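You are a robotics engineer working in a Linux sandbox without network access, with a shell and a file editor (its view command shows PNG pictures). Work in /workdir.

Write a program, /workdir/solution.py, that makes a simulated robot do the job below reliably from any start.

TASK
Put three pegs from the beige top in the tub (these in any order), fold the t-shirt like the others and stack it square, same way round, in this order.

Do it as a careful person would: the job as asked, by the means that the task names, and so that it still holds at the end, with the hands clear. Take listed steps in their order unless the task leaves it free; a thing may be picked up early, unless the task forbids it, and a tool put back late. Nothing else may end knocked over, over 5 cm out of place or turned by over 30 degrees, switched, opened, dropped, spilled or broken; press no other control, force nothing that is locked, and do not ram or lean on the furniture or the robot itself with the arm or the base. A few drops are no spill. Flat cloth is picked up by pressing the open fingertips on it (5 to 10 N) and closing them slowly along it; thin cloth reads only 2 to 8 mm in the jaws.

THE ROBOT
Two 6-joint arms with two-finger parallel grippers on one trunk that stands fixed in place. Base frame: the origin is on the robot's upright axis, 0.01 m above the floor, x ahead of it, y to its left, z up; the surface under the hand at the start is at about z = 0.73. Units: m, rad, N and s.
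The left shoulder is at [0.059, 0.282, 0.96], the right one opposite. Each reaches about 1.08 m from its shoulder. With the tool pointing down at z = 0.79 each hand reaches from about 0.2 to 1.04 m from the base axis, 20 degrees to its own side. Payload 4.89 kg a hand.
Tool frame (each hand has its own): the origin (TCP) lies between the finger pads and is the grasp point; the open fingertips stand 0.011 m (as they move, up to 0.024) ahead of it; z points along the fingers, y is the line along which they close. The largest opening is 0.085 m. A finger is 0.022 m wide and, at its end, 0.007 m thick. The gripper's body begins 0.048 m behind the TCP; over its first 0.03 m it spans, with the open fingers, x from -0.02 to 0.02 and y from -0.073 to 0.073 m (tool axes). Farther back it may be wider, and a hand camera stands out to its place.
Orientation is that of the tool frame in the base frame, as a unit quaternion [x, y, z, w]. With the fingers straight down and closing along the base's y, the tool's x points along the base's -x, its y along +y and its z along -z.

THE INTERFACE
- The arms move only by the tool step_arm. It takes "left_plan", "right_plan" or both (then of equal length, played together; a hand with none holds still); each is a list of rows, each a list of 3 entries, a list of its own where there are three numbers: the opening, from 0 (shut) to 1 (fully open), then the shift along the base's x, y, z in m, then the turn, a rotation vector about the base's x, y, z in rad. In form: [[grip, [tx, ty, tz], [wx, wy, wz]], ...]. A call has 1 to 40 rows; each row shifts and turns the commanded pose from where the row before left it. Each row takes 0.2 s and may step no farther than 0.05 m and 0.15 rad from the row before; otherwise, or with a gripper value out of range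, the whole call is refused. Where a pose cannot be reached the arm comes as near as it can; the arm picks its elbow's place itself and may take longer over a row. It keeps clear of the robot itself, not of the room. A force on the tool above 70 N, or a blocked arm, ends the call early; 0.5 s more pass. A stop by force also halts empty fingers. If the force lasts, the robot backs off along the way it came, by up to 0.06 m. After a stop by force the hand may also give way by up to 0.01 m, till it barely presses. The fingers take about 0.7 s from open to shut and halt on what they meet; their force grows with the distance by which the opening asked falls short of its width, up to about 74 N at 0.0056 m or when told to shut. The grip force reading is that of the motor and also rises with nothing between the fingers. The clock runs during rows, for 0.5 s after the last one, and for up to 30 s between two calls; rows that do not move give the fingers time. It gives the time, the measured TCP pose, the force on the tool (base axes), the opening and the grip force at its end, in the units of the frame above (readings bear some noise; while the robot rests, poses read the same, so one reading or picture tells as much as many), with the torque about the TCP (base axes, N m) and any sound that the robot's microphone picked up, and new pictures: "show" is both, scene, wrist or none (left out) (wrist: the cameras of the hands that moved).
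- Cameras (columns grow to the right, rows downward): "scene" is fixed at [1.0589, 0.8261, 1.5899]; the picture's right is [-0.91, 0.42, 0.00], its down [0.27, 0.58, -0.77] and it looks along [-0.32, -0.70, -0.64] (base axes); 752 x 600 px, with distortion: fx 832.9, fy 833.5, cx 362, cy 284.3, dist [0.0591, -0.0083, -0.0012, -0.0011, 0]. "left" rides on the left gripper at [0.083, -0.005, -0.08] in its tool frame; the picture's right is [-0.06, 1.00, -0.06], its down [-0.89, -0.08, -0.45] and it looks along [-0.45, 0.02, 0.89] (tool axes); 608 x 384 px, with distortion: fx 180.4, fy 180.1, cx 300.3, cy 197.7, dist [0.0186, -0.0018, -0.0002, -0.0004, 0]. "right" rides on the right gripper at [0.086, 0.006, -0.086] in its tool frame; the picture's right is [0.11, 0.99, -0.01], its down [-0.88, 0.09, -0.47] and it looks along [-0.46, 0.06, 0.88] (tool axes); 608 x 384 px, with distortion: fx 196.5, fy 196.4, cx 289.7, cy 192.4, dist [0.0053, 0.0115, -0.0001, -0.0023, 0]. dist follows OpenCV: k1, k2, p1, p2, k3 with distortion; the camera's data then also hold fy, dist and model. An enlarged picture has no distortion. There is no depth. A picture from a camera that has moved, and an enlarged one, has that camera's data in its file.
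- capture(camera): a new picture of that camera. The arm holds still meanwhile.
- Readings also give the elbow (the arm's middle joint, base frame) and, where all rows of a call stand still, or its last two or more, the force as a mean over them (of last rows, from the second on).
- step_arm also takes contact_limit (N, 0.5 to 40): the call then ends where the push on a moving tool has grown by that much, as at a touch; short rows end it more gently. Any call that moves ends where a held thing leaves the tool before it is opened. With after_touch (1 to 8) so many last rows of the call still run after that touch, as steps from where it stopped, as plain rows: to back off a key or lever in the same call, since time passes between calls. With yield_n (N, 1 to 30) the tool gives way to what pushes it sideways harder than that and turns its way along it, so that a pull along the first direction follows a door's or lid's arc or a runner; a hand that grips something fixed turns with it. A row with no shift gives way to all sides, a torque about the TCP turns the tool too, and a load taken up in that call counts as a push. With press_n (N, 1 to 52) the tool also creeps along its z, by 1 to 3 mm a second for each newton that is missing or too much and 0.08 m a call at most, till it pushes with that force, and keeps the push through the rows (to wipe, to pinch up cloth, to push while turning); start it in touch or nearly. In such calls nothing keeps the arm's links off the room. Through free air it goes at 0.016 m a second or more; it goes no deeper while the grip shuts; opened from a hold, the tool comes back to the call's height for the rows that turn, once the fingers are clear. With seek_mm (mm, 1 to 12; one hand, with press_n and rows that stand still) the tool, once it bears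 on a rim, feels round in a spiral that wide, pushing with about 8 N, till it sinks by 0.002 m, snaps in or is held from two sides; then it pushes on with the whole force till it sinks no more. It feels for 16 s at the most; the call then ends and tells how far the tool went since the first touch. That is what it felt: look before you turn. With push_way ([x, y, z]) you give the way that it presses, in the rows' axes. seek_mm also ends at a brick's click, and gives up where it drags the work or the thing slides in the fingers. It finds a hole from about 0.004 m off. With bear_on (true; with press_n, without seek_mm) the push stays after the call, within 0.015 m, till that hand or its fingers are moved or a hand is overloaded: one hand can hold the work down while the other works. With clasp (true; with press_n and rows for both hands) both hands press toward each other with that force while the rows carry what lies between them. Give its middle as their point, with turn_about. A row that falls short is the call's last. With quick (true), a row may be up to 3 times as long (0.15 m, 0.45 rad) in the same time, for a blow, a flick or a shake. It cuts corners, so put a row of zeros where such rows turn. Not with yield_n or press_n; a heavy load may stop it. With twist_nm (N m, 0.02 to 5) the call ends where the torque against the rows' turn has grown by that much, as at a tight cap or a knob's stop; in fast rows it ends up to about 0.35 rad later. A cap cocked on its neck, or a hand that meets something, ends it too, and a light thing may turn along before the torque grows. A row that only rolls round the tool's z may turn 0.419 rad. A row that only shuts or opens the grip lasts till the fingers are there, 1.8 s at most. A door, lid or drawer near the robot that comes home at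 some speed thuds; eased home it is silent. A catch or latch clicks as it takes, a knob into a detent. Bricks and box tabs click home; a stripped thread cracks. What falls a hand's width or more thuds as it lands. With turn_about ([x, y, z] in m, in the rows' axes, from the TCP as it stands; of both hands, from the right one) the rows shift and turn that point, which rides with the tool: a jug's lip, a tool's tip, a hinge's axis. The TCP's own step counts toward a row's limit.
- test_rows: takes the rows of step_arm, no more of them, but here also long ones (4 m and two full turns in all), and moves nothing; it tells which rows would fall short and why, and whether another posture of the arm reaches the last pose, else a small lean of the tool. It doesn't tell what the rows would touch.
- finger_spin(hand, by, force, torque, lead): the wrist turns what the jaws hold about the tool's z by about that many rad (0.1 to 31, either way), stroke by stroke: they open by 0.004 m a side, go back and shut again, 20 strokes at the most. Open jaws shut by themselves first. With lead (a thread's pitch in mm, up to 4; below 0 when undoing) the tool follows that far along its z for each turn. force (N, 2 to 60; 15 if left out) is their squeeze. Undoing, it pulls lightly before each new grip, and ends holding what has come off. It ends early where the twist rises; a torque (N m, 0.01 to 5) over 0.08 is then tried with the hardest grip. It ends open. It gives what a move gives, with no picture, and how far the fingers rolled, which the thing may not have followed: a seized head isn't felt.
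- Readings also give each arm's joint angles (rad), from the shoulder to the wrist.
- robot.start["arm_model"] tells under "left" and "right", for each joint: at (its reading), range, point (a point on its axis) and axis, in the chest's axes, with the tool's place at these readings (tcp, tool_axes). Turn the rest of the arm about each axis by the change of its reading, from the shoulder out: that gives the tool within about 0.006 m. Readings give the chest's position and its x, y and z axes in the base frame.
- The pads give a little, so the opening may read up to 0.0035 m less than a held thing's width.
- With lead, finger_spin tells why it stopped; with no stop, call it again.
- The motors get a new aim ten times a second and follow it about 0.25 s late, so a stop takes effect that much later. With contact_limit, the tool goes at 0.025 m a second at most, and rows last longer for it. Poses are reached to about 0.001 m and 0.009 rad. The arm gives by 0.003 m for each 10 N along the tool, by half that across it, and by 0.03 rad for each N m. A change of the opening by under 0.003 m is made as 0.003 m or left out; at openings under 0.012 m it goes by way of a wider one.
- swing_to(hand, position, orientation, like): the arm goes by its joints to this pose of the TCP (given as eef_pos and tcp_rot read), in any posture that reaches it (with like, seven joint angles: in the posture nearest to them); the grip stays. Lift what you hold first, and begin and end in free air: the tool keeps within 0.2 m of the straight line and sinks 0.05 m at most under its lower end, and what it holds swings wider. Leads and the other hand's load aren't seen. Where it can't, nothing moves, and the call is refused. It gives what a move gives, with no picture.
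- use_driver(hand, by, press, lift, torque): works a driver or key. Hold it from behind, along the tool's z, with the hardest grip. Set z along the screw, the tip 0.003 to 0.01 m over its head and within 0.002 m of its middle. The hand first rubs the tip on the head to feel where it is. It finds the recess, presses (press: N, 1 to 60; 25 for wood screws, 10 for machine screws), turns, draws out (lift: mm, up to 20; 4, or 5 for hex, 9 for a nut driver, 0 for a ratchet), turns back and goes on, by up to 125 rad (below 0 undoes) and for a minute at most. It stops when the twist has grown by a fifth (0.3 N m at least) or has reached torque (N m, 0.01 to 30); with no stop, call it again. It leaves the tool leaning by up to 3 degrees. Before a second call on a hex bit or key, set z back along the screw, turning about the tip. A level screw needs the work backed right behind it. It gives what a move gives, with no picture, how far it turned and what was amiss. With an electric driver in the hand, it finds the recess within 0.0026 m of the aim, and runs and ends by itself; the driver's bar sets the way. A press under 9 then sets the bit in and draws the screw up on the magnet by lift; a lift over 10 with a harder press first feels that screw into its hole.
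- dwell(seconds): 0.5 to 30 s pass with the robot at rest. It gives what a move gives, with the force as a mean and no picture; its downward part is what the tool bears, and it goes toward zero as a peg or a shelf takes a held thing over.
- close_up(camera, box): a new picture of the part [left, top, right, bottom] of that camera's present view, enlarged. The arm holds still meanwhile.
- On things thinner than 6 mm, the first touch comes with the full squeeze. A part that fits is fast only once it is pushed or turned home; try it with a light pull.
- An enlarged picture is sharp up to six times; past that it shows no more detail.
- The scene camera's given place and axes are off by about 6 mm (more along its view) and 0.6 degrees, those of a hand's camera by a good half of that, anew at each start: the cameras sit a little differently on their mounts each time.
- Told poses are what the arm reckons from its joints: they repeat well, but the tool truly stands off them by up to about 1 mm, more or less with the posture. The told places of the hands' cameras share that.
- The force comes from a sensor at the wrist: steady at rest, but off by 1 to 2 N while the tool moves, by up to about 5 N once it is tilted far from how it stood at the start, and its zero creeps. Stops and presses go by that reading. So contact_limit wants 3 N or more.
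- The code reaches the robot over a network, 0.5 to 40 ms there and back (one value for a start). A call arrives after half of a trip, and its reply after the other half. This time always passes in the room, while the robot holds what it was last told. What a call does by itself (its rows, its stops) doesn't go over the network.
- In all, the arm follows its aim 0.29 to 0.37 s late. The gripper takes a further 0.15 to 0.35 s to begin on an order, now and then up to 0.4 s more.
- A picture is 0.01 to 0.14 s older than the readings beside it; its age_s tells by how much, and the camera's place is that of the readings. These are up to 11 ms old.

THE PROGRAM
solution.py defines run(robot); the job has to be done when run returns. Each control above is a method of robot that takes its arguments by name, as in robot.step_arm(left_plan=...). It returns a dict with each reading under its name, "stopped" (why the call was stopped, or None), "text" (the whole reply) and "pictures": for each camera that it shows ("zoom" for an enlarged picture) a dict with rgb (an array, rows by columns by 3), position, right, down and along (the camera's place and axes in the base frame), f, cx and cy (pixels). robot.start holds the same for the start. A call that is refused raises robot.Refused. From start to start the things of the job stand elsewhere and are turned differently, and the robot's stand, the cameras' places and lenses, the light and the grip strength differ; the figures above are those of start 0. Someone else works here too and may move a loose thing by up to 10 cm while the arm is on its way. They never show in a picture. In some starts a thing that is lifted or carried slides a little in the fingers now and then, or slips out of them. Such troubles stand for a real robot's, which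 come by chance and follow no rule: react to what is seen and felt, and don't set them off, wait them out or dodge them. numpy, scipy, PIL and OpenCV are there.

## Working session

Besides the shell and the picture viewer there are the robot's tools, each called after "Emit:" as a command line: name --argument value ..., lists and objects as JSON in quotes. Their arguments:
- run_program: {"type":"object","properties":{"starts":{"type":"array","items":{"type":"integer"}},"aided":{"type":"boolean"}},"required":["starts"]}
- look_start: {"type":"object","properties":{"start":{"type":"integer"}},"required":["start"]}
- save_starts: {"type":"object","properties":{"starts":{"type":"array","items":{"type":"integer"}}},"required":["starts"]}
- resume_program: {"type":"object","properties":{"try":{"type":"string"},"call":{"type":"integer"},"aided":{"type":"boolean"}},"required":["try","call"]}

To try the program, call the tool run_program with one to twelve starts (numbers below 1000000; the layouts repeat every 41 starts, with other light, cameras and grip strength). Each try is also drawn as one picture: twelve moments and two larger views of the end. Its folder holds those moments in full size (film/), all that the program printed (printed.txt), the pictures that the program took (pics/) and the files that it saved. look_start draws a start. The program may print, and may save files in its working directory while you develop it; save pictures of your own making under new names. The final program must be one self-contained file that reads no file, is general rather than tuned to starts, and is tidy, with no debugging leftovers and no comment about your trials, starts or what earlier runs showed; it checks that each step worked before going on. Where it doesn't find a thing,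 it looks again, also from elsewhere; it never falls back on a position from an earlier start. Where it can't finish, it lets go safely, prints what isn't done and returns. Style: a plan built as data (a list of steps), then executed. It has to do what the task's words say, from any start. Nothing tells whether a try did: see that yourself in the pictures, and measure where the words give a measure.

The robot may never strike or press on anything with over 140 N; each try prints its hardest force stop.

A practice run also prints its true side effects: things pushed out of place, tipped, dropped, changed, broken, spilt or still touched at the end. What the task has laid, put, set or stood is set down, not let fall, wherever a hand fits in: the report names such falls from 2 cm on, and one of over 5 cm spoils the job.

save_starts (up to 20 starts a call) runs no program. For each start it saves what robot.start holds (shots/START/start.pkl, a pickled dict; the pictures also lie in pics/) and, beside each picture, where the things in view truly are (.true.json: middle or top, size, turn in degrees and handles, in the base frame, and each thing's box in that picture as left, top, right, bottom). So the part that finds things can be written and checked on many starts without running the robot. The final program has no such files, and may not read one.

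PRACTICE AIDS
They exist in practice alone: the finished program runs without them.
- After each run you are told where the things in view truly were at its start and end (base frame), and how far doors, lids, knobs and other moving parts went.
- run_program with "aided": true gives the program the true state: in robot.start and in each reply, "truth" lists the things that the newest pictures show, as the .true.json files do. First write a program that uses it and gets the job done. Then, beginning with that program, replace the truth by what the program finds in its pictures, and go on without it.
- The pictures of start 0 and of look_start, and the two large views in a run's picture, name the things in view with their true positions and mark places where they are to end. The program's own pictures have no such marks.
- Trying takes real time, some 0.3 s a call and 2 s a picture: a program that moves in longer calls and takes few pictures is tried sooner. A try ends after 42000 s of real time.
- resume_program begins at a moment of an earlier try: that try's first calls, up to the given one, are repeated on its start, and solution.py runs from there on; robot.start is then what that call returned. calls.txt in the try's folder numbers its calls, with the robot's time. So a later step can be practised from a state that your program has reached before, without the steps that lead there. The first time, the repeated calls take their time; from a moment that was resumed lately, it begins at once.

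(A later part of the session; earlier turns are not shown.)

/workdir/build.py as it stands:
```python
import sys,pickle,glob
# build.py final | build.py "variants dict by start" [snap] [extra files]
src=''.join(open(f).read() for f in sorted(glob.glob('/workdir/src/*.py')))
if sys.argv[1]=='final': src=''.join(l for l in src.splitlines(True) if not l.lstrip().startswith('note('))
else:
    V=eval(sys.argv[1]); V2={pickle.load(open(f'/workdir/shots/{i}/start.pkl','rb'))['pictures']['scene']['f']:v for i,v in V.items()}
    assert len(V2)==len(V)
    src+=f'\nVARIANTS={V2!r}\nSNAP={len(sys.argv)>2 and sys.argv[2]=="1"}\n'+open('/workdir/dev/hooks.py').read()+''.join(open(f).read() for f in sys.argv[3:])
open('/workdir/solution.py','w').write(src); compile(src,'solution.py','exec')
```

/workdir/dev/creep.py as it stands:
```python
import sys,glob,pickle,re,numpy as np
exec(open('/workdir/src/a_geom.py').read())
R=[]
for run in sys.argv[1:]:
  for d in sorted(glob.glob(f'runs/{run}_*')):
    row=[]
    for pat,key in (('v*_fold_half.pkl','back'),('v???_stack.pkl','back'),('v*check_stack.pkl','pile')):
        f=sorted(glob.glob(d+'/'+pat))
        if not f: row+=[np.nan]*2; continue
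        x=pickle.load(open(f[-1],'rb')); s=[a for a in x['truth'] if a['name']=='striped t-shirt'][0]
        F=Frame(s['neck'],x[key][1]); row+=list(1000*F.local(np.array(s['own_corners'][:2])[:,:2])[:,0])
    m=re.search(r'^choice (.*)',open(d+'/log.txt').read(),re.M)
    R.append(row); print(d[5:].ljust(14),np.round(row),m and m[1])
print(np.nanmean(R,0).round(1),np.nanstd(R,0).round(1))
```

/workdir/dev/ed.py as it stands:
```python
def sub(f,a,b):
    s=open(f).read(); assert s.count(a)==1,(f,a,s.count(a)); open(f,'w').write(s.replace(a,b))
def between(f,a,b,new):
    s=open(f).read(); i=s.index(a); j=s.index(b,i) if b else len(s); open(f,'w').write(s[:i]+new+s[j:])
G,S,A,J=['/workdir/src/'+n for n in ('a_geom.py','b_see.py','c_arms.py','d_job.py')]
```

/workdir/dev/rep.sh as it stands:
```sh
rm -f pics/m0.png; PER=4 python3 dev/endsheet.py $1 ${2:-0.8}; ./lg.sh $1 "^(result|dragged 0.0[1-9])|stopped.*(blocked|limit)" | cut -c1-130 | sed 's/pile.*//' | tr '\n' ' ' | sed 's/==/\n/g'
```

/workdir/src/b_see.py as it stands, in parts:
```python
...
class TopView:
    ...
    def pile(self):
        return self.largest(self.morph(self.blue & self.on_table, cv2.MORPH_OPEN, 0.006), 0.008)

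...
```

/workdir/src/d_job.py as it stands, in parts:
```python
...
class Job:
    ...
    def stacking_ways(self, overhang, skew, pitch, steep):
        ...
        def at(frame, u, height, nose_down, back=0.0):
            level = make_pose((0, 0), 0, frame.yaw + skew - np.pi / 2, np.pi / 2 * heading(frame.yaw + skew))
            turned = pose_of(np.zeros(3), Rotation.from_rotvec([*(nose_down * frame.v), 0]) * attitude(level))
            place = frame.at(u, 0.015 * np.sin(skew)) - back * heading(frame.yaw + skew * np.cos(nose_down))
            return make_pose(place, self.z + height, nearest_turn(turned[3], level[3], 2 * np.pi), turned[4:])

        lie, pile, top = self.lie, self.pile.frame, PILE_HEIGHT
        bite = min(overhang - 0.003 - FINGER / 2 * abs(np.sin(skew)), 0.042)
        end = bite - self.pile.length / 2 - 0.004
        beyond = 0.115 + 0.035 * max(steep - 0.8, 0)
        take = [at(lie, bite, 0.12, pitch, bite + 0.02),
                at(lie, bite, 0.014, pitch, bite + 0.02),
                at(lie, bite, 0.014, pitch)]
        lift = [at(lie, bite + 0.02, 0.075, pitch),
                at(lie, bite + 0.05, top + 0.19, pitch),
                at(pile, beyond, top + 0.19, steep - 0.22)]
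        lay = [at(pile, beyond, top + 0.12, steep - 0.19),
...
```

```bash
cd /workdir; rm -f pics/m0.png; bash dev/rep.sh 106 1.0; python3 dev/neck.py 106; python3 dev/creep.py 106
```

```text
 29 The shirt is stacked, its edges within 10 mm of the  result [0.177 0.156] [ 3.  5. 10. -3.] 0.0  
 143 The shirt is stacked, its edges within 10 mm of the  result [0.183 0.152] [10.  4.  3.  3.] -0.01  
 144 The shirt is stacked, its edges within 13 mm of the  result [0.186 0.154] [13.  5.  3.  9.] 0.02  
 145 The shirt is stacked, its edges within 6 mm of the  result [0.171 0.146] [-6.  1.  4. -1.] -0.07  
 146 The shirt is stacked, its edges within 10 mm of the  result [0.183 0.143] [ 5. 10. -3.  1.] 0.01  
 147 The shirt is stacked, its edges within 18 mm of the  result [0.191 0.153] [18. -0.  8.  6.] -0.11  
 148 The shirt is stacked, its edges within 10 mm of the  result [0.186 0.151] [ 8. 10.  1.  4.] -0.01  
 149 The shirt is stacked, its edges within 14 mm of the  result [0.187 0.149] [14.  4. -4.  4.] 0.03  
 150 The shirt is stacked, its edges within 10 mm of the  result [0.183 0.146] [10.  6.  4. -1.] -0.02  
 151 The shirt is stacked, its edges within 10 mm of the  result [0.173 0.156] [10. -5.  7.  3.] -0.02  
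 152 The shirt is stacked, its edges within 8 mm of the  result [0.181 0.15 ] [1. 8. 3. 1.] -0.03  
 172 The shirt is stacked, its edges within 5 mm of the  result [0.164 0.152] [-1.  1.  5.  5.] 0.06  106_start143   [  0   0   2  61  65   0   0   3   3 152]
106_start144   [  0  -1   1  63  65   2   5   3   9 154]
106_start145   [  1   0   3  57  65  -1  -2   4  -1 146]
106_start146   [ -2   0   4  56  63  13   8  -3   1 143]
106_start147   [  0   1   7  59  72   9   0   8   6 153]
106_start148   [ -1  -3  -3  62  61   2   4   1   4 151]
106_start149   [  3   1   1  60  66  14  10  -4   4 149]
106_start150   [ -7  -5  -6  66  53  -1 -14   4  -1 146]
106_start151   [ -4  -5 -10  72  54  -9 -11   7   3 156]
106_start152   [ -2  -5 -10  70  54 -15 -11   3   1 150]
106_start172   [ -1  -8  -8  68  57   6   5   5   5 152]
106_start29    [  1   0   1  62  67  -3  -4  10  -3 156]
neck flat, neck after folds(old frame), neck in strip, left sh, right sh, neck packet, neck pile, right, left, W
[ -1.   -2.1  -1.6  63.   61.7   1.5  -0.9   3.4   2.6 150.7] [2.5 3.  5.6 4.8 5.8 8.1 7.5 3.9 3.2 3.9]
106_start143   [ -8. -20. -10. -20.  -2. -10.] ((-0.15), 0.12, 0.44) 0.0370
106_start144   [-15. -21. -15. -18. -11. -10.] ((-0.15), 0.12, 0.44) 0.0392
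106_start145   [-10. -17. -12. -18.  -9. -15.] ((-0.4499), 0.12, 0.44) 0.0369
106_start146   [-10. -34.  -9. -35.   1. -28.] ((-0.15), 0.12, 0.44) 0.0375
106_start147   [-27. -27. -28. -27. -18. -16.] ((0.0), 0.12, 1.3) 0.0414
106_start148   [-22. -16. -23. -12. -20. -10.] ((0.0), 0.12, 0.8) 0.0405
106_start149   [ -1. -17.  -6.  -7.   3.  11.] ((0.0), 0.12, 0.44) 0.0285
106_start150   [ -2. -28.  -0. -31.  17. -20.] ((-0.15), 0.12, 0.44) 0.0410
106_start151   [-28. -16. -26. -13. -18.  -8.] ((0.0), 0.12, 0.44) 0.0411
106_start152   [-18.   2. -21.   6.  -8.  24.] ((-0.15), 0.12, 0.8) 0.0412
106_start172   [-15. -26. -14. -26.  -7. -16.] ((0.0), 0.12, 1.3) 0.0449
106_start29    [-15.   4. -15.   5.  22.  13.] ((-0.15), 0.12, 0.8) 0.0431
[-14.2 -18.1 -14.8 -16.3  -4.3  -7.3] [ 8.4 10.9  8.  12.5 12.8 14.4]
```

View /workdir/pics/m0.png

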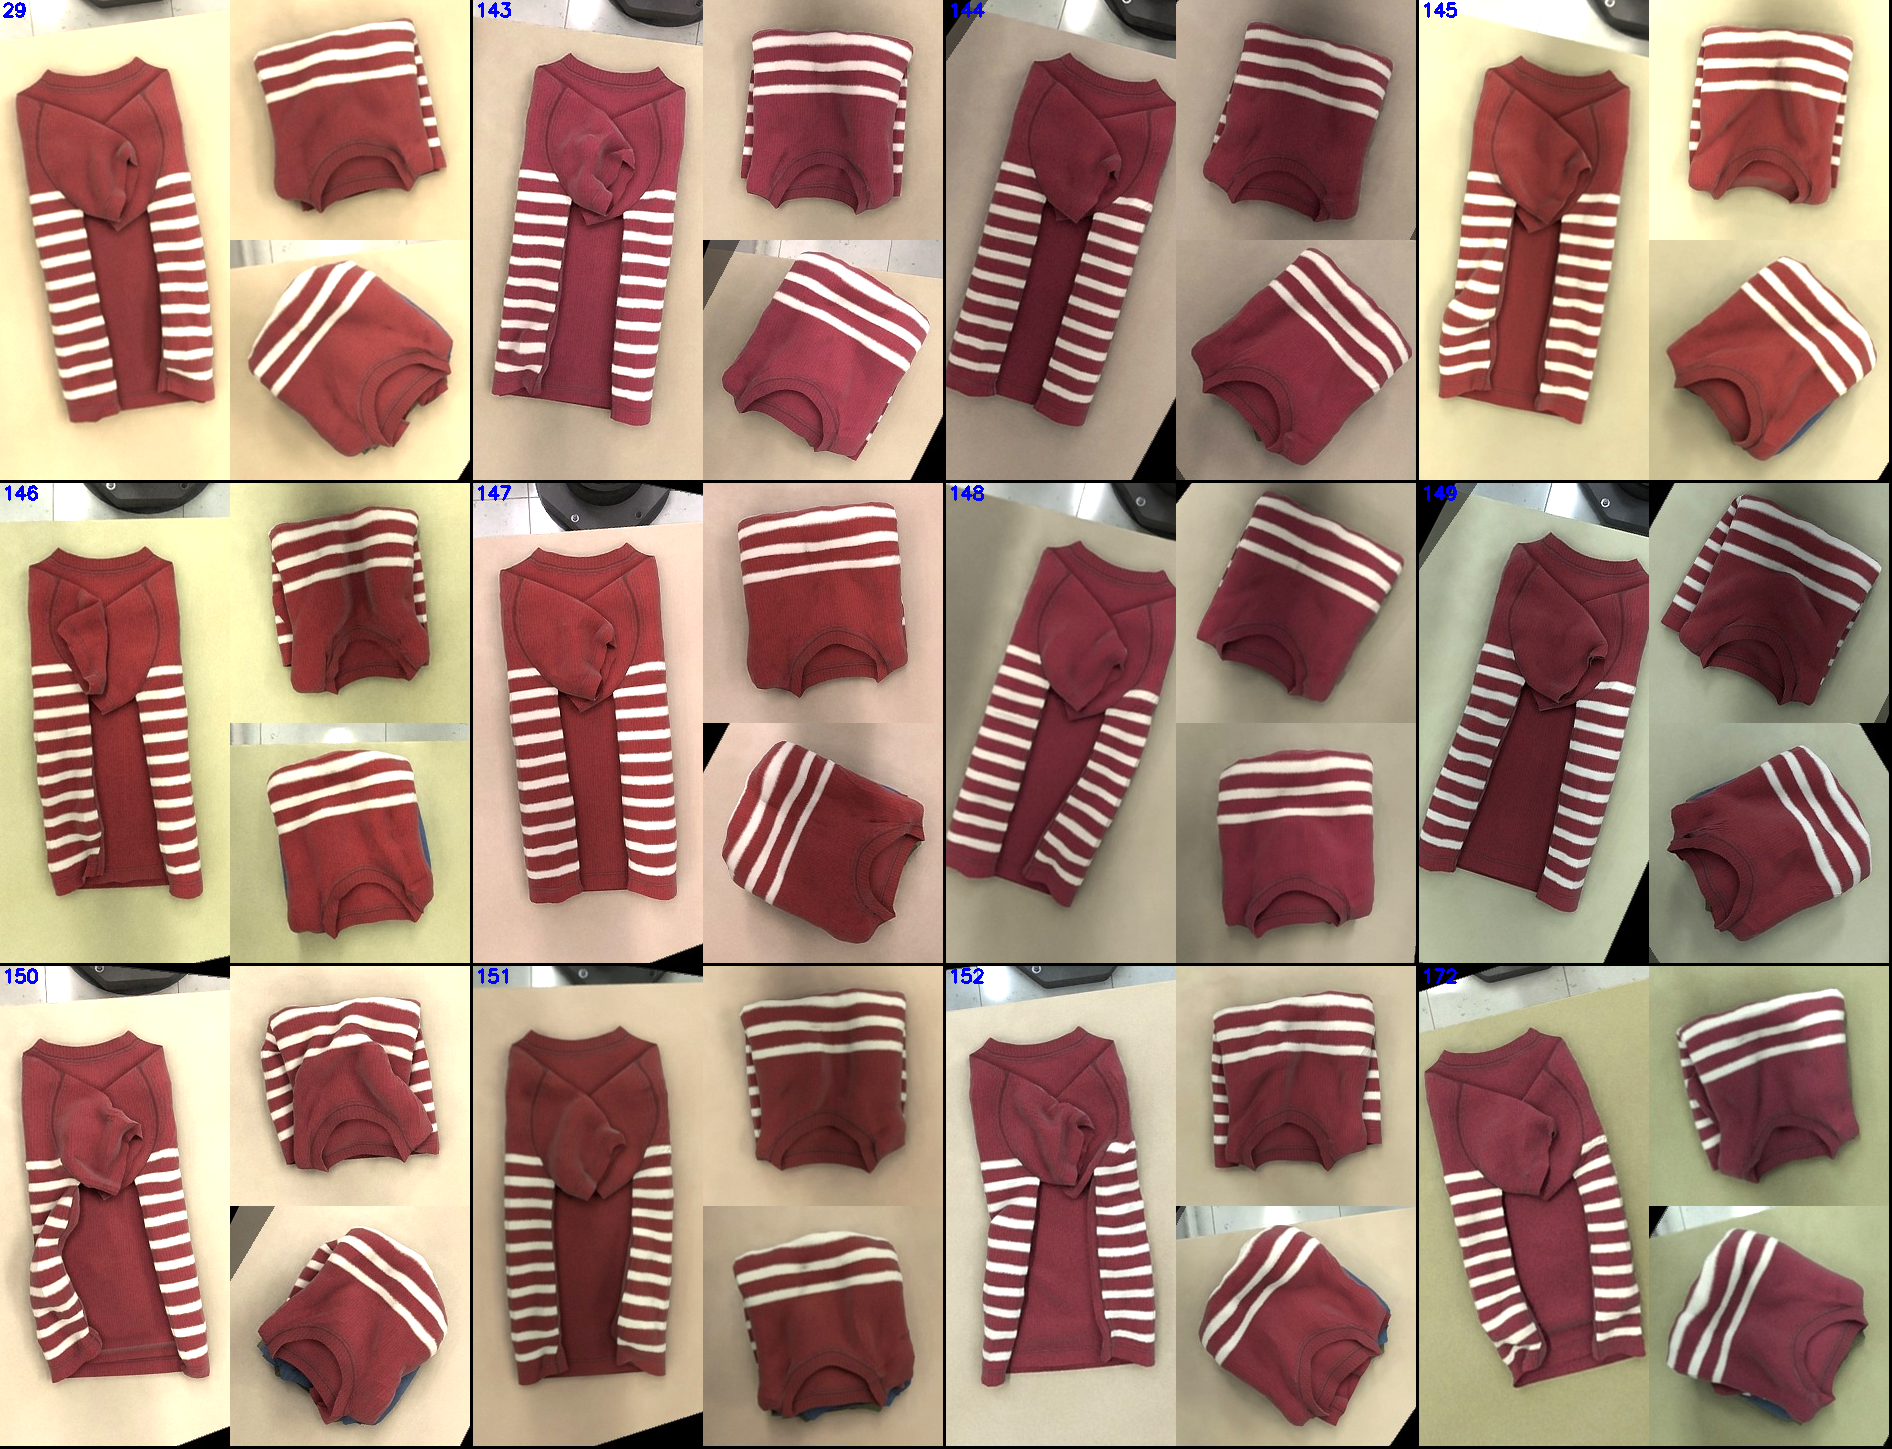

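```bash
cd /workdir && python3 - <<'E'
exec(open('dev/ed.py').read())
sub(J,'end = bite - self.pile.length / 2 - 0.004','end = bite - self.pile.length / 2 - 0.002')
E
python3 build.py "{}"
```

```text
(no output)
```

Emit:
run_program --starts '[205,206,208,209,210,211,212,214,215,216,217,218]' --aided true

```text
start 205: the program ran to its end; ended at 358 s after 172 calls; force stops 0; side effects: none; picture: runs/107_start205/film.png
truly, at the start (base frame, m): peg middle [0.776, 0.042, 0.735], turned -116.0 degrees; shirt tub top [0.884, 0.151, 0.734], turned -90.0 degrees; peg middle [0.737, 0.162, 0.735], turned -94.0 degrees; peg middle [0.778, 0.177, 0.735], turned -81.0 degrees; striped t-shirt middle [0.854, -0.139, 0.734], its own corners (two of the hem, then the upper outer ends) [[0.663, -0.027, 0.732], [0.698, -0.294, 0.734], [0.979, -0.327, 0.733], [0.835, -0.015, 0.744]], the middle of its top edge [1.008, -0.107, 0.732], 96% lying open; tub middle [0.884, 0.151, 0.746], turned -90.0 degrees
truly, at the end (base frame, m): peg middle [0.909, 0.148, 0.739], turned -90.0 degrees; shirt tub top [0.884, 0.151, 0.734], turned -90.0 degrees; peg middle [0.888, 0.151, 0.739], turned -90.0 degrees; peg middle [0.865, 0.15, 0.739], turned -90.0 degrees; striped t-shirt middle [0.845, -0.45, 0.783], its own corners (two of the hem, then the upper outer ends) [[0.913, -0.453, 0.78], [0.917, -0.491, 0.785], [0.884, -0.432, 0.785], [0.846, -0.489, 0.784]], the middle of its top edge [0.922, -0.487, 0.786], 28% lying open
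The shirt is stacked, its edges within 8 mm of the pile's.

start 206: the program ran to its end; ended at 446 s after 211 calls; force stops 0; side effects: none; picture: runs/107_start206/film.png
truly, at the start (base frame, m): peg middle [0.682, 0.183, 0.748], turned -42.0 degrees; shirt tub top [0.828, 0.361, 0.747], turned -75.0 degrees; peg middle [0.771, 0.233, 0.748], turned -76.0 degrees; peg middle [0.699, 0.381, 0.748], turned -93.0 degrees; striped t-shirt middle [0.891, 0.082, 0.747], its own corners (two of the hem, then the upper outer ends) [[0.677, 0.133, 0.745], [0.783, -0.115, 0.747], [1.058, -0.053, 0.745], [0.909, 0.291, 0.745]], the middle of its top edge [1.016, 0.164, 0.745], 97% lying open; tub middle [0.828, 0.361, 0.758], turned -75.0 degrees; folded blue t-shirt middle [0.857, -0.198, 0.772]; folded green t-shirt middle [0.864, -0.202, 0.753]
truly, at the end (base frame, m): peg middle [0.854, 0.367, 0.752], turned -74.0 degrees; shirt tub top [0.829, 0.361, 0.747], turned -75.0 degrees; peg middle [0.832, 0.359, 0.752], turned -74.0 degrees; peg middle [0.81, 0.354, 0.752], turned -74.0 degrees; striped t-shirt middle [0.842, -0.197, 0.799], its own corners (two of the hem, then the upper outer ends) [[0.92, -0.174, 0.797], [0.917, -0.2, 0.802], [0.837, -0.246, 0.799], [0.829, -0.197, 0.798]], the middle of its top edge [0.92, -0.179, 0.81], 23% lying open
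The shirt is stacked, its edges within 6 mm of the pile's.

start 208: the program ran to its end; ended at 372 s after 191 calls; force stops 0; side effects: none; picture: runs/107_start208/film.png
truly, at the start (base frame, m): peg middle [0.805, 0.069, 0.738], turned -79.0 degrees; shirt tub top [0.87, 0.18, 0.737], turned -91.0 degrees; peg middle [0.769, 0.222, 0.738], turned -72.0 degrees; peg middle [0.749, 0.043, 0.738], turned -133.0 degrees; striped t-shirt middle [0.901, -0.111, 0.737], its own corners (two of the hem, then the upper outer ends) [[0.702, -0.01, 0.736], [0.749, -0.275, 0.737], [1.031, -0.28, 0.735], [0.961, 0.096, 0.736]], the middle of its top edge [1.056, -0.104, 0.735], 99% lying open; folded blue t-shirt middle [0.827, -0.432, 0.763]; folded green t-shirt middle [0.833, -0.438, 0.743]; tub middle [0.87, 0.18, 0.748], turned -91.0 degrees
truly, at the end (base frame, m): peg middle [0.895, 0.178, 0.742], turned -91.0 degrees; shirt tub top [0.87, 0.18, 0.737], turned -91.0 degrees; peg middle [0.875, 0.179, 0.742], turned -90.0 degrees; peg middle [0.852, 0.181, 0.742], turned -90.0 degrees; striped t-shirt middle [0.822, -0.428, 0.788], its own corners (two of the hem, then the upper outer ends) [[0.903, -0.401, 0.788], [0.884, -0.446, 0.785], [0.839, -0.42, 0.784], [0.837, -0.462, 0.785]], the middle of its top edge [0.905, -0.434, 0.778], 27% lying open
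The shirt is stacked, its edges within 9 mm of the pile's.

start 209: the program ran to its end; ended at 324 s after 175 calls; force stops 0; side effects: none; picture: runs/107_start209/film.png
truly, at the start (base frame, m): peg middle [0.778, -0.106, 0.741], turned -124.0 degrees; shirt tub top [0.91, -0.012, 0.74], turned -104.0 degrees; peg middle [0.726, -0.025, 0.741], turned -90.0 degrees; peg middle [0.803, 0.015, 0.741], turned -74.0 degrees; striped t-shirt middle [0.829, -0.284, 0.741], its own corners (two of the hem, then the upper outer ends) [[0.661, -0.148, 0.738], [0.645, -0.417, 0.741], [0.941, -0.431, 0.737], [0.937, -0.096, 0.739]], the middle of its top edge [0.927, -0.251, 0.747], 90% lying open; tub middle [0.91, -0.012, 0.753], turned -104.0 degrees; folded blue t-shirt middle [0.683, -0.616, 0.765]; folded green t-shirt middle [0.691, -0.618, 0.745]
truly, at the end (base frame, m): peg middle [0.933, -0.016, 0.745], turned -102.0 degrees; shirt tub top [0.909, -0.012, 0.74], turned -104.0 degrees; peg middle [0.914, -0.012, 0.745], turned -103.0 degrees; peg middle [0.891, -0.004, 0.745], turned -103.0 degrees; striped t-shirt middle [0.693, -0.615, 0.793], its own corners (two of the hem, then the upper outer ends) [[0.754, -0.519, 0.783], [0.775, -0.64, 0.786], [0.72, -0.586, 0.783], [0.718, -0.644, 0.8]], the middle of its top edge [0.776, -0.58, 0.779], 29% lying open; folded blue t-shirt middle [0.683, -0.616, 0.764]; folded green t-shirt middle [0.691, -0.618, 0.745]
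Stopped: the shirt does not lie square on the pile. Not done: make sure that it lies square.

start 210: the program ran to its end; ended at 358 s after 183 calls; force stops 0; side effects: none; picture: runs/107_start210/film.png
truly, at the start (base frame, m): peg middle [0.754, 0.026, 0.755], turned -99.0 degrees; shirt tub top [0.874, 0.124, 0.754], turned -97.0 degrees; peg middle [0.705, 0.074, 0.755], turned -79.0 degrees; peg middle [0.769, 0.179, 0.755], turned -67.0 degrees; striped t-shirt middle [0.848, -0.172, 0.752], its own corners (two of the hem, then the upper outer ends) [[0.663, -0.054, 0.762], [0.672, -0.313, 0.755], [0.945, -0.377, 0.753], [0.926, 0.041, 0.752]], the middle of its top edge [1.008, -0.164, 0.752], 100% lying open; folded blue t-shirt middle [0.746, -0.5, 0.779]; folded green t-shirt middle [0.747, -0.508, 0.759]
truly, at the end (base frame, m): peg middle [0.898, 0.117, 0.759], turned -98.0 degrees; shirt tub top [0.874, 0.124, 0.754], turned -97.0 degrees; peg middle [0.88, 0.12, 0.759], turned -98.0 degrees; peg middle [0.855, 0.124, 0.759], turned -97.0 degrees; striped t-shirt middle [0.736, -0.49, 0.801], its own corners (two of the hem, then the upper outer ends) [[0.803, -0.517, 0.798], [0.781, -0.559, 0.8], [0.775, -0.479, 0.798], [0.722, -0.51, 0.804]], the middle of its top edge [0.797, -0.55, 0.802], 27% lying open; folded blue t-shirt middle [0.746, -0.5, 0.778]; folded green t-shirt middle [0.747, -0.508, 0.759]
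The shirt is stacked, its edges within 3 mm of the pile's.

start 211: the program ran to its end; ended at 346 s after 178 calls; force stops 0; side effects: none; picture: runs/107_start211/film.png
truly, at the start (base frame, m): peg middle [0.786, 0.18, 0.74], turned -99.0 degrees; shirt tub top [0.86, 0.147, 0.739], turned -97.0 degrees; peg middle [0.758, 0.024, 0.74], turned -95.0 degrees; peg middle [0.674, 0.127, 0.74], turned -61.0 degrees; striped t-shirt middle [0.849, -0.147, 0.738], its own corners (two of the hem, then the upper outer ends) [[0.657, -0.03, 0.737], [0.682, -0.298, 0.739], [0.962, -0.338, 0.738], [0.923, 0.061, 0.737]], the middle of its top edge [1.0, -0.123, 0.737], 100% lying open; tub middle [0.86, 0.147, 0.751], turned -97.0 degrees; folded blue t-shirt middle [0.88, -0.487, 0.764]; folded green t-shirt middle [0.88, -0.495, 0.745]
truly, at the end (base frame, m): peg middle [0.885, 0.144, 0.744], turned -97.0 degrees; shirt tub top [0.861, 0.147, 0.739], turned -97.0 degrees; peg middle [0.865, 0.145, 0.744], turned -96.0 degrees; peg middle [0.84, 0.149, 0.744], turned -97.0 degrees; striped t-shirt middle [0.873, -0.476, 0.792], its own corners (two of the hem, then the upper outer ends) [[0.939, -0.5, 0.792], [0.912, -0.53, 0.794], [0.913, -0.467, 0.786], [0.855, -0.511, 0.792]], the middle of its top edge [0.934, -0.53, 0.792], 24% lying open
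The shirt is stacked, its edges within 3 mm of the pile's.

start 212: the program ran to its end; ended at 349 s after 181 calls; force stops 0; side effects: none; picture: runs/107_start212/film.png
truly, at the start (base frame, m): peg middle [0.665, -0.095, 0.738], turned -92.0 degrees; shirt tub top [0.874, -0.064, 0.738], turned -97.0 degrees; peg middle [0.731, -0.144, 0.738], turned -146.0 degrees; peg middle [0.774, -0.004, 0.738], turned -115.0 degrees; striped t-shirt middle [0.79, -0.341, 0.736], its own corners (two of the hem, then the upper outer ends) [[0.632, -0.178, 0.736], [0.588, -0.444, 0.738], [0.842, -0.562, 0.737], [0.911, -0.149, 0.737]], the middle of its top edge [0.949, -0.368, 0.735], 100% lying open; folded blue t-shirt middle [0.71, -0.661, 0.763]; folded green t-shirt middle [0.715, -0.668, 0.743]
truly, at the end (base frame, m): peg middle [0.901, -0.065, 0.742], turned -97.0 degrees; shirt tub top [0.874, -0.064, 0.738], turned -97.0 degrees; peg middle [0.879, -0.063, 0.742], turned -98.0 degrees; peg middle [0.853, -0.06, 0.742], turned -98.0 degrees; striped t-shirt middle [0.707, -0.655, 0.789], its own corners (two of the hem, then the upper outer ends) [[0.781, -0.632, 0.783], [0.777, -0.666, 0.791], [0.723, -0.649, 0.777], [0.714, -0.702, 0.79]], the middle of its top edge [0.795, -0.668, 0.783], 26% lying open
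The shirt is stacked, its edges within 16 mm of the pile's.

start 214: the program ran to its end; ended at 380 s after 183 calls; force stops 0; side effects: none; picture: runs/107_start214/film.png
truly, at the start (base frame, m): peg middle [0.735, 0.289, 0.755], turned -66.0 degrees; shirt tub top [0.86, 0.262, 0.754], turned -94.0 degrees; peg middle [0.773, 0.134, 0.755], turned -79.0 degrees; peg middle [0.698, 0.13, 0.755], turned -56.0 degrees; striped t-shirt middle [0.873, -0.031, 0.753], its own corners (two of the hem, then the upper outer ends) [[0.662, 0.054, 0.752], [0.84, -0.087, 0.769], [1.0, -0.218, 0.751], [0.908, 0.189, 0.753]], the middle of its top edge [1.025, 0.0, 0.751], 97% lying open; folded blue t-shirt middle [0.855, -0.361, 0.779]; folded green t-shirt middle [0.863, -0.36, 0.759]; tub middle [0.86, 0.262, 0.765], turned -94.0 degrees
truly, at the end (base frame, m): peg middle [0.885, 0.258, 0.759], turned -94.0 degrees; shirt tub top [0.86, 0.262, 0.754], turned -94.0 degrees; peg middle [0.864, 0.258, 0.759], turned -94.0 degrees; peg middle [0.839, 0.262, 0.759], turned -94.0 degrees; striped t-shirt middle [0.853, -0.364, 0.804], its own corners (two of the hem, then the upper outer ends) [[0.88, -0.283, 0.802], [0.907, -0.32, 0.805], [0.88, -0.379, 0.797], [0.897, -0.372, 0.813]], the middle of its top edge [0.91, -0.301, 0.811], 27% lying open
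The shirt is stacked, its edges within 9 mm of the pile's.

start 215: the program ran to its end; ended at 362 s after 184 calls; force stops 0; side effects: none; picture: runs/107_start215/film.png
truly, at the start (base frame, m): peg middle [0.801, 0.039, 0.75], turned -108.0 degrees; shirt tub top [0.868, 0.174, 0.75], turned -89.0 degrees; peg middle [0.767, 0.197, 0.75], turned -81.0 degrees; peg middle [0.742, 0.03, 0.75], turned -131.0 degrees; striped t-shirt middle [0.865, -0.137, 0.748], its own corners (two of the hem, then the upper outer ends) [[0.668, -0.029, 0.748], [0.709, -0.295, 0.748], [0.966, -0.33, 0.752], [0.927, 0.082, 0.748]], the middle of its top edge [1.022, -0.118, 0.747], 100% lying open; folded blue t-shirt middle [0.769, -0.393, 0.775]; folded green t-shirt middle [0.774, -0.4, 0.755]; tub middle [0.868, 0.174, 0.762], turned -89.0 degrees
truly, at the end (base frame, m): peg middle [0.893, 0.173, 0.754], turned -90.0 degrees; shirt tub top [0.869, 0.174, 0.75], turned -89.0 degrees; peg middle [0.873, 0.172, 0.754], turned -90.0 degrees; peg middle [0.848, 0.174, 0.754], turned -90.0 degrees; striped t-shirt middle [0.758, -0.394, 0.799], its own corners (two of the hem, then the upper outer ends) [[0.861, -0.375, 0.8], [0.829, -0.421, 0.794], [0.757, -0.433, 0.793], [0.769, -0.391, 0.792]], the middle of its top edge [0.839, -0.402, 0.799], 25% lying open; folded blue t-shirt middle [0.768, -0.393, 0.774]; folded green t-shirt middle [0.774, -0.4, 0.755]
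The shirt is stacked, its edges within 4 mm of the pile's.

start 216: the program ran to its end; ended at 375 s after 190 calls; force stops 0; side effects: none; picture: runs/107_start216/film.png
truly, at the start (base frame, m): peg middle [0.734, 0.114, 0.748], turned -103.0 degrees; shirt tub top [0.901, 0.085, 0.747], turned -87.0 degrees; peg middle [0.759, -0.045, 0.748], turned -139.0 degrees; peg middle [0.773, 0.147, 0.748], turned -57.0 degrees; striped t-shirt middle [0.848, -0.224, 0.747], its own corners (two of the hem, then the upper outer ends) [[0.674, -0.08, 0.745], [0.672, -0.349, 0.746], [0.942, -0.424, 0.746], [0.833, -0.16, 0.76]], the middle of its top edge [1.013, -0.215, 0.745], 93% lying open
truly, at the end (base frame, m): peg middle [0.927, 0.087, 0.752], turned -88.0 degrees; shirt tub top [0.901, 0.085, 0.747], turned -87.0 degrees; peg middle [0.906, 0.085, 0.752], turned -87.0 degrees; peg middle [0.88, 0.084, 0.752], turned -87.0 degrees; striped t-shirt middle [0.838, -0.568, 0.799], its own corners (two of the hem, then the upper outer ends) [[0.898, -0.632, 0.803], [0.871, -0.626, 0.788], [0.829, -0.589, 0.786], [0.822, -0.58, 0.806]], the middle of its top edge [0.879, -0.635, 0.811], 23% lying open
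The shirt is stacked, its edges within 7 mm of the pile's.

start 217: the program ran to its end; ended at 412 s after 198 calls; force stops 0; side effects: none; picture: runs/107_start217/film.png
truly, at the start (base frame, m): peg middle [0.766, 0.044, 0.743], turned -117.0 degrees; shirt tub top [0.885, 0.097, 0.742], turned -99.0 degrees; peg middle [0.7, 0.09, 0.743], turned -59.0 degrees; peg middle [0.784, 0.133, 0.743], turned -73.0 degrees; striped t-shirt middle [0.836, -0.2, 0.74], its own corners (two of the hem, then the upper outer ends) [[0.653, -0.065, 0.74], [0.654, -0.335, 0.743], [0.924, -0.409, 0.741], [0.923, 0.009, 0.741]], the middle of its top edge [0.997, -0.2, 0.74], 100% lying open; tub middle [0.885, 0.097, 0.753], turned -99.0 degrees
truly, at the end (base frame, m): peg middle [0.91, 0.093, 0.747], turned -99.0 degrees; shirt tub top [0.885, 0.097, 0.742], turned -99.0 degrees; peg middle [0.889, 0.094, 0.747], turned -99.0 degrees; peg middle [0.865, 0.098, 0.747], turned -100.0 degrees; striped t-shirt middle [0.802, -0.545, 0.792], its own corners (two of the hem, then the upper outer ends) [[0.867, -0.522, 0.796], [0.881, -0.542, 0.794], [0.816, -0.537, 0.785], [0.817, -0.59, 0.799]], the middle of its top edge [0.888, -0.533, 0.791], 24% lying open
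The shirt is stacked, its edges within 7 mm of the pile's.

start 218: the program ran to its end; ended at 345 s after 176 calls; force stops 0; side effects: none; picture: runs/107_start218/film.png
truly, at the start (base frame, m): peg middle [0.743, 0.136, 0.742], turned -85.0 degrees; shirt tub top [0.875, 0.042, 0.741], turned -90.0 degrees; peg middle [0.761, -0.017, 0.742], turned -129.0 degrees; peg middle [0.786, 0.084, 0.742], turned -75.0 degrees; striped t-shirt middle [0.818, -0.247, 0.741], its own corners (two of the hem, then the upper outer ends) [[0.645, -0.099, 0.739], [0.632, -0.368, 0.741], [0.899, -0.454, 0.74], [0.893, -0.163, 0.758]], the middle of its top edge [0.978, -0.248, 0.739], 98% lying open
truly, at the end (base frame, m): peg middle [0.902, 0.04, 0.746], turned -91.0 degrees; shirt tub top [0.875, 0.042, 0.741], turned -90.0 degrees; peg middle [0.88, 0.04, 0.746], turned -90.0 degrees; peg middle [0.857, 0.041, 0.746], turned -90.0 degrees; striped t-shirt middle [0.697, -0.496, 0.793], its own corners (two of the hem, then the upper outer ends) [[0.815, -0.455, 0.773], [0.773, -0.541, 0.791], [0.711, -0.492, 0.781], [0.685, -0.531, 0.797]], the middle of its top edge [0.776, -0.506, 0.794], 28% lying open; folded blue t-shirt middle [0.705, -0.494, 0.766]; folded green t-shirt middle [0.712, -0.501, 0.747]
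The shirt is stacked, its edges within 10 mm of the pile's.
```

```bash
cd /workdir; rm -f pics/m0.png; bash dev/rep.sh 107 1.0; python3 dev/creep.py 107; cat dev/creep.py
```

```text
 205 The shirt is stacked, its edges within 8 mm of the  result [0.182 0.155] [6. 8. 7. 3.] 0.01  
 206 The shirt is stacked, its edges within 6 mm of the  result [0.172 0.139] [ 6. -4. -5. -1.] 0.02  
 208 The shirt is stacked, its edges within 9 mm of the  result [0.186 0.148] [8. 9. 1. 4.] 0.04  
 209 Stopped: the shirt does not lie square on the  result [0.189 0.159] [ 0. 29. 22.  8.] -0.2  
 210 The shirt is stacked, its edges within 3 mm of the  result [0.168 0.15 ] [ 0. -1.  3. -1.] 0.0  
 211 The shirt is stacked, its edges within 3 mm of the  result [0.165 0.151] [ 0. -2.  3.  2.] 0.0  
 212 The shirt is stacked, its edges within 16 mm of the  result [0.187 0.142] [ 6. 16. -1.  4.] 0.08  
 214 The shirt is stacked, its edges within 9 mm of the  result [0.186 0.146] [ 8.  9.  3. -3.] 0.01  
 215 The shirt is stacked, its edges within 4 mm of the  result [0.178 0.144] [ 4.  3.  4. -4.] 0.05  
 216 The shirt is stacked, its edges within 7 mm of the  result [0.178 0.135] [-0.  7. -7. -4.] 0.01  
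 217 The shirt is stacked, its edges within 7 mm of the  result [0.166 0.134] [-6.  3. -7. -1.] -0.04  
 218 The shirt is stacked, its edges within 10 mm of the  result [0.181 0.157] [ 0. 10. 10. -1.] -0.03  107_start205   [-22. -11. -23. -10. -22.  -3.] ((0.0), 0.12, 0.44) 0.0430
107_start206   [-14. -24. -13. -25.   1.  -6.] ((0.0), 0.12, 0.44) 0.0408
107_start208   [-12. -29. -13. -30.  -4. -20.] ((-0.15), 0.12, 0.44) 0.0374
107_start209   [-18. -31.  -5. -37.   9. -29.] ((-0.4499), 0.12, 0.8) 0.0412
107_start210   [-22. -12. -23. -13. -18.  -6.] ((0.0), 0.12, 0.44) 0.0362
107_start211   [-23. -24. -23. -23. -18. -16.] ((0.0), 0.12, 0.44) 0.0394
107_start212   [-29. -29. -33. -25. -20. -18.] ((0.0), 0.12, 0.44) 0.0414
107_start214   [-13. -18. -13. -18.  -7. -16.] ((-0.4499), 0.12, 0.44) 0.0394
107_start215   [  7. -14.   8. -14.  17.  -7.] ((0.0), 0.12, 0.44) 0.0363
107_start216   [-14. -19. -11. -19.   8. -12.] ((0.0), 0.27, 0.44) 0.0395
107_start217   [-18. -21. -19. -21. -19.  -8.] ((0.0), 0.12, 0.44) 0.0372
107_start218   [ 11. -14.  11. -11.  31.   2.] ((-0.15), 0.12, 0.44) 0.0372
[-13.8 -20.6 -13.1 -20.6  -3.5 -11.6] [11.3  6.7 12.4  7.6 16.4  8.3]
import sys,glob,pickle,re,numpy as np
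exec(open('/workdir/src/a_geom.py').read())
R=[]
for run in sys.argv[1:]:
  for d in sorted(glob.glob(f'runs/{run}_*')):
    row=[]
    for pat,key in (('v*_fold_half.pkl','back'),('v???_stack.pkl','back'),('v*check_stack.pkl','pile')):
        f=sorted(glob.glob(d+'/'+pat))
        if not f: row+=[np.nan]*2; continue
        x=pickle.load(open(f[-1],'rb')); s=[a for a in x['truth'] if a['name']=='striped t-shirt'][0]
        F=Frame(s['neck'],x[key][1]); row+=list(1000*F.local(np.array(s['own_corners'][:2])[:,:2])[:,0])
    m=re.search(r'^choice (.*)',open(d+'/log.txt').read(),re.M)
    R.append(row); print(d[5:].ljust(14),np.round(row),m and m[1])
print(np.nanmean(R,0).round(1),np.nanstd(R,0).round(1))
```

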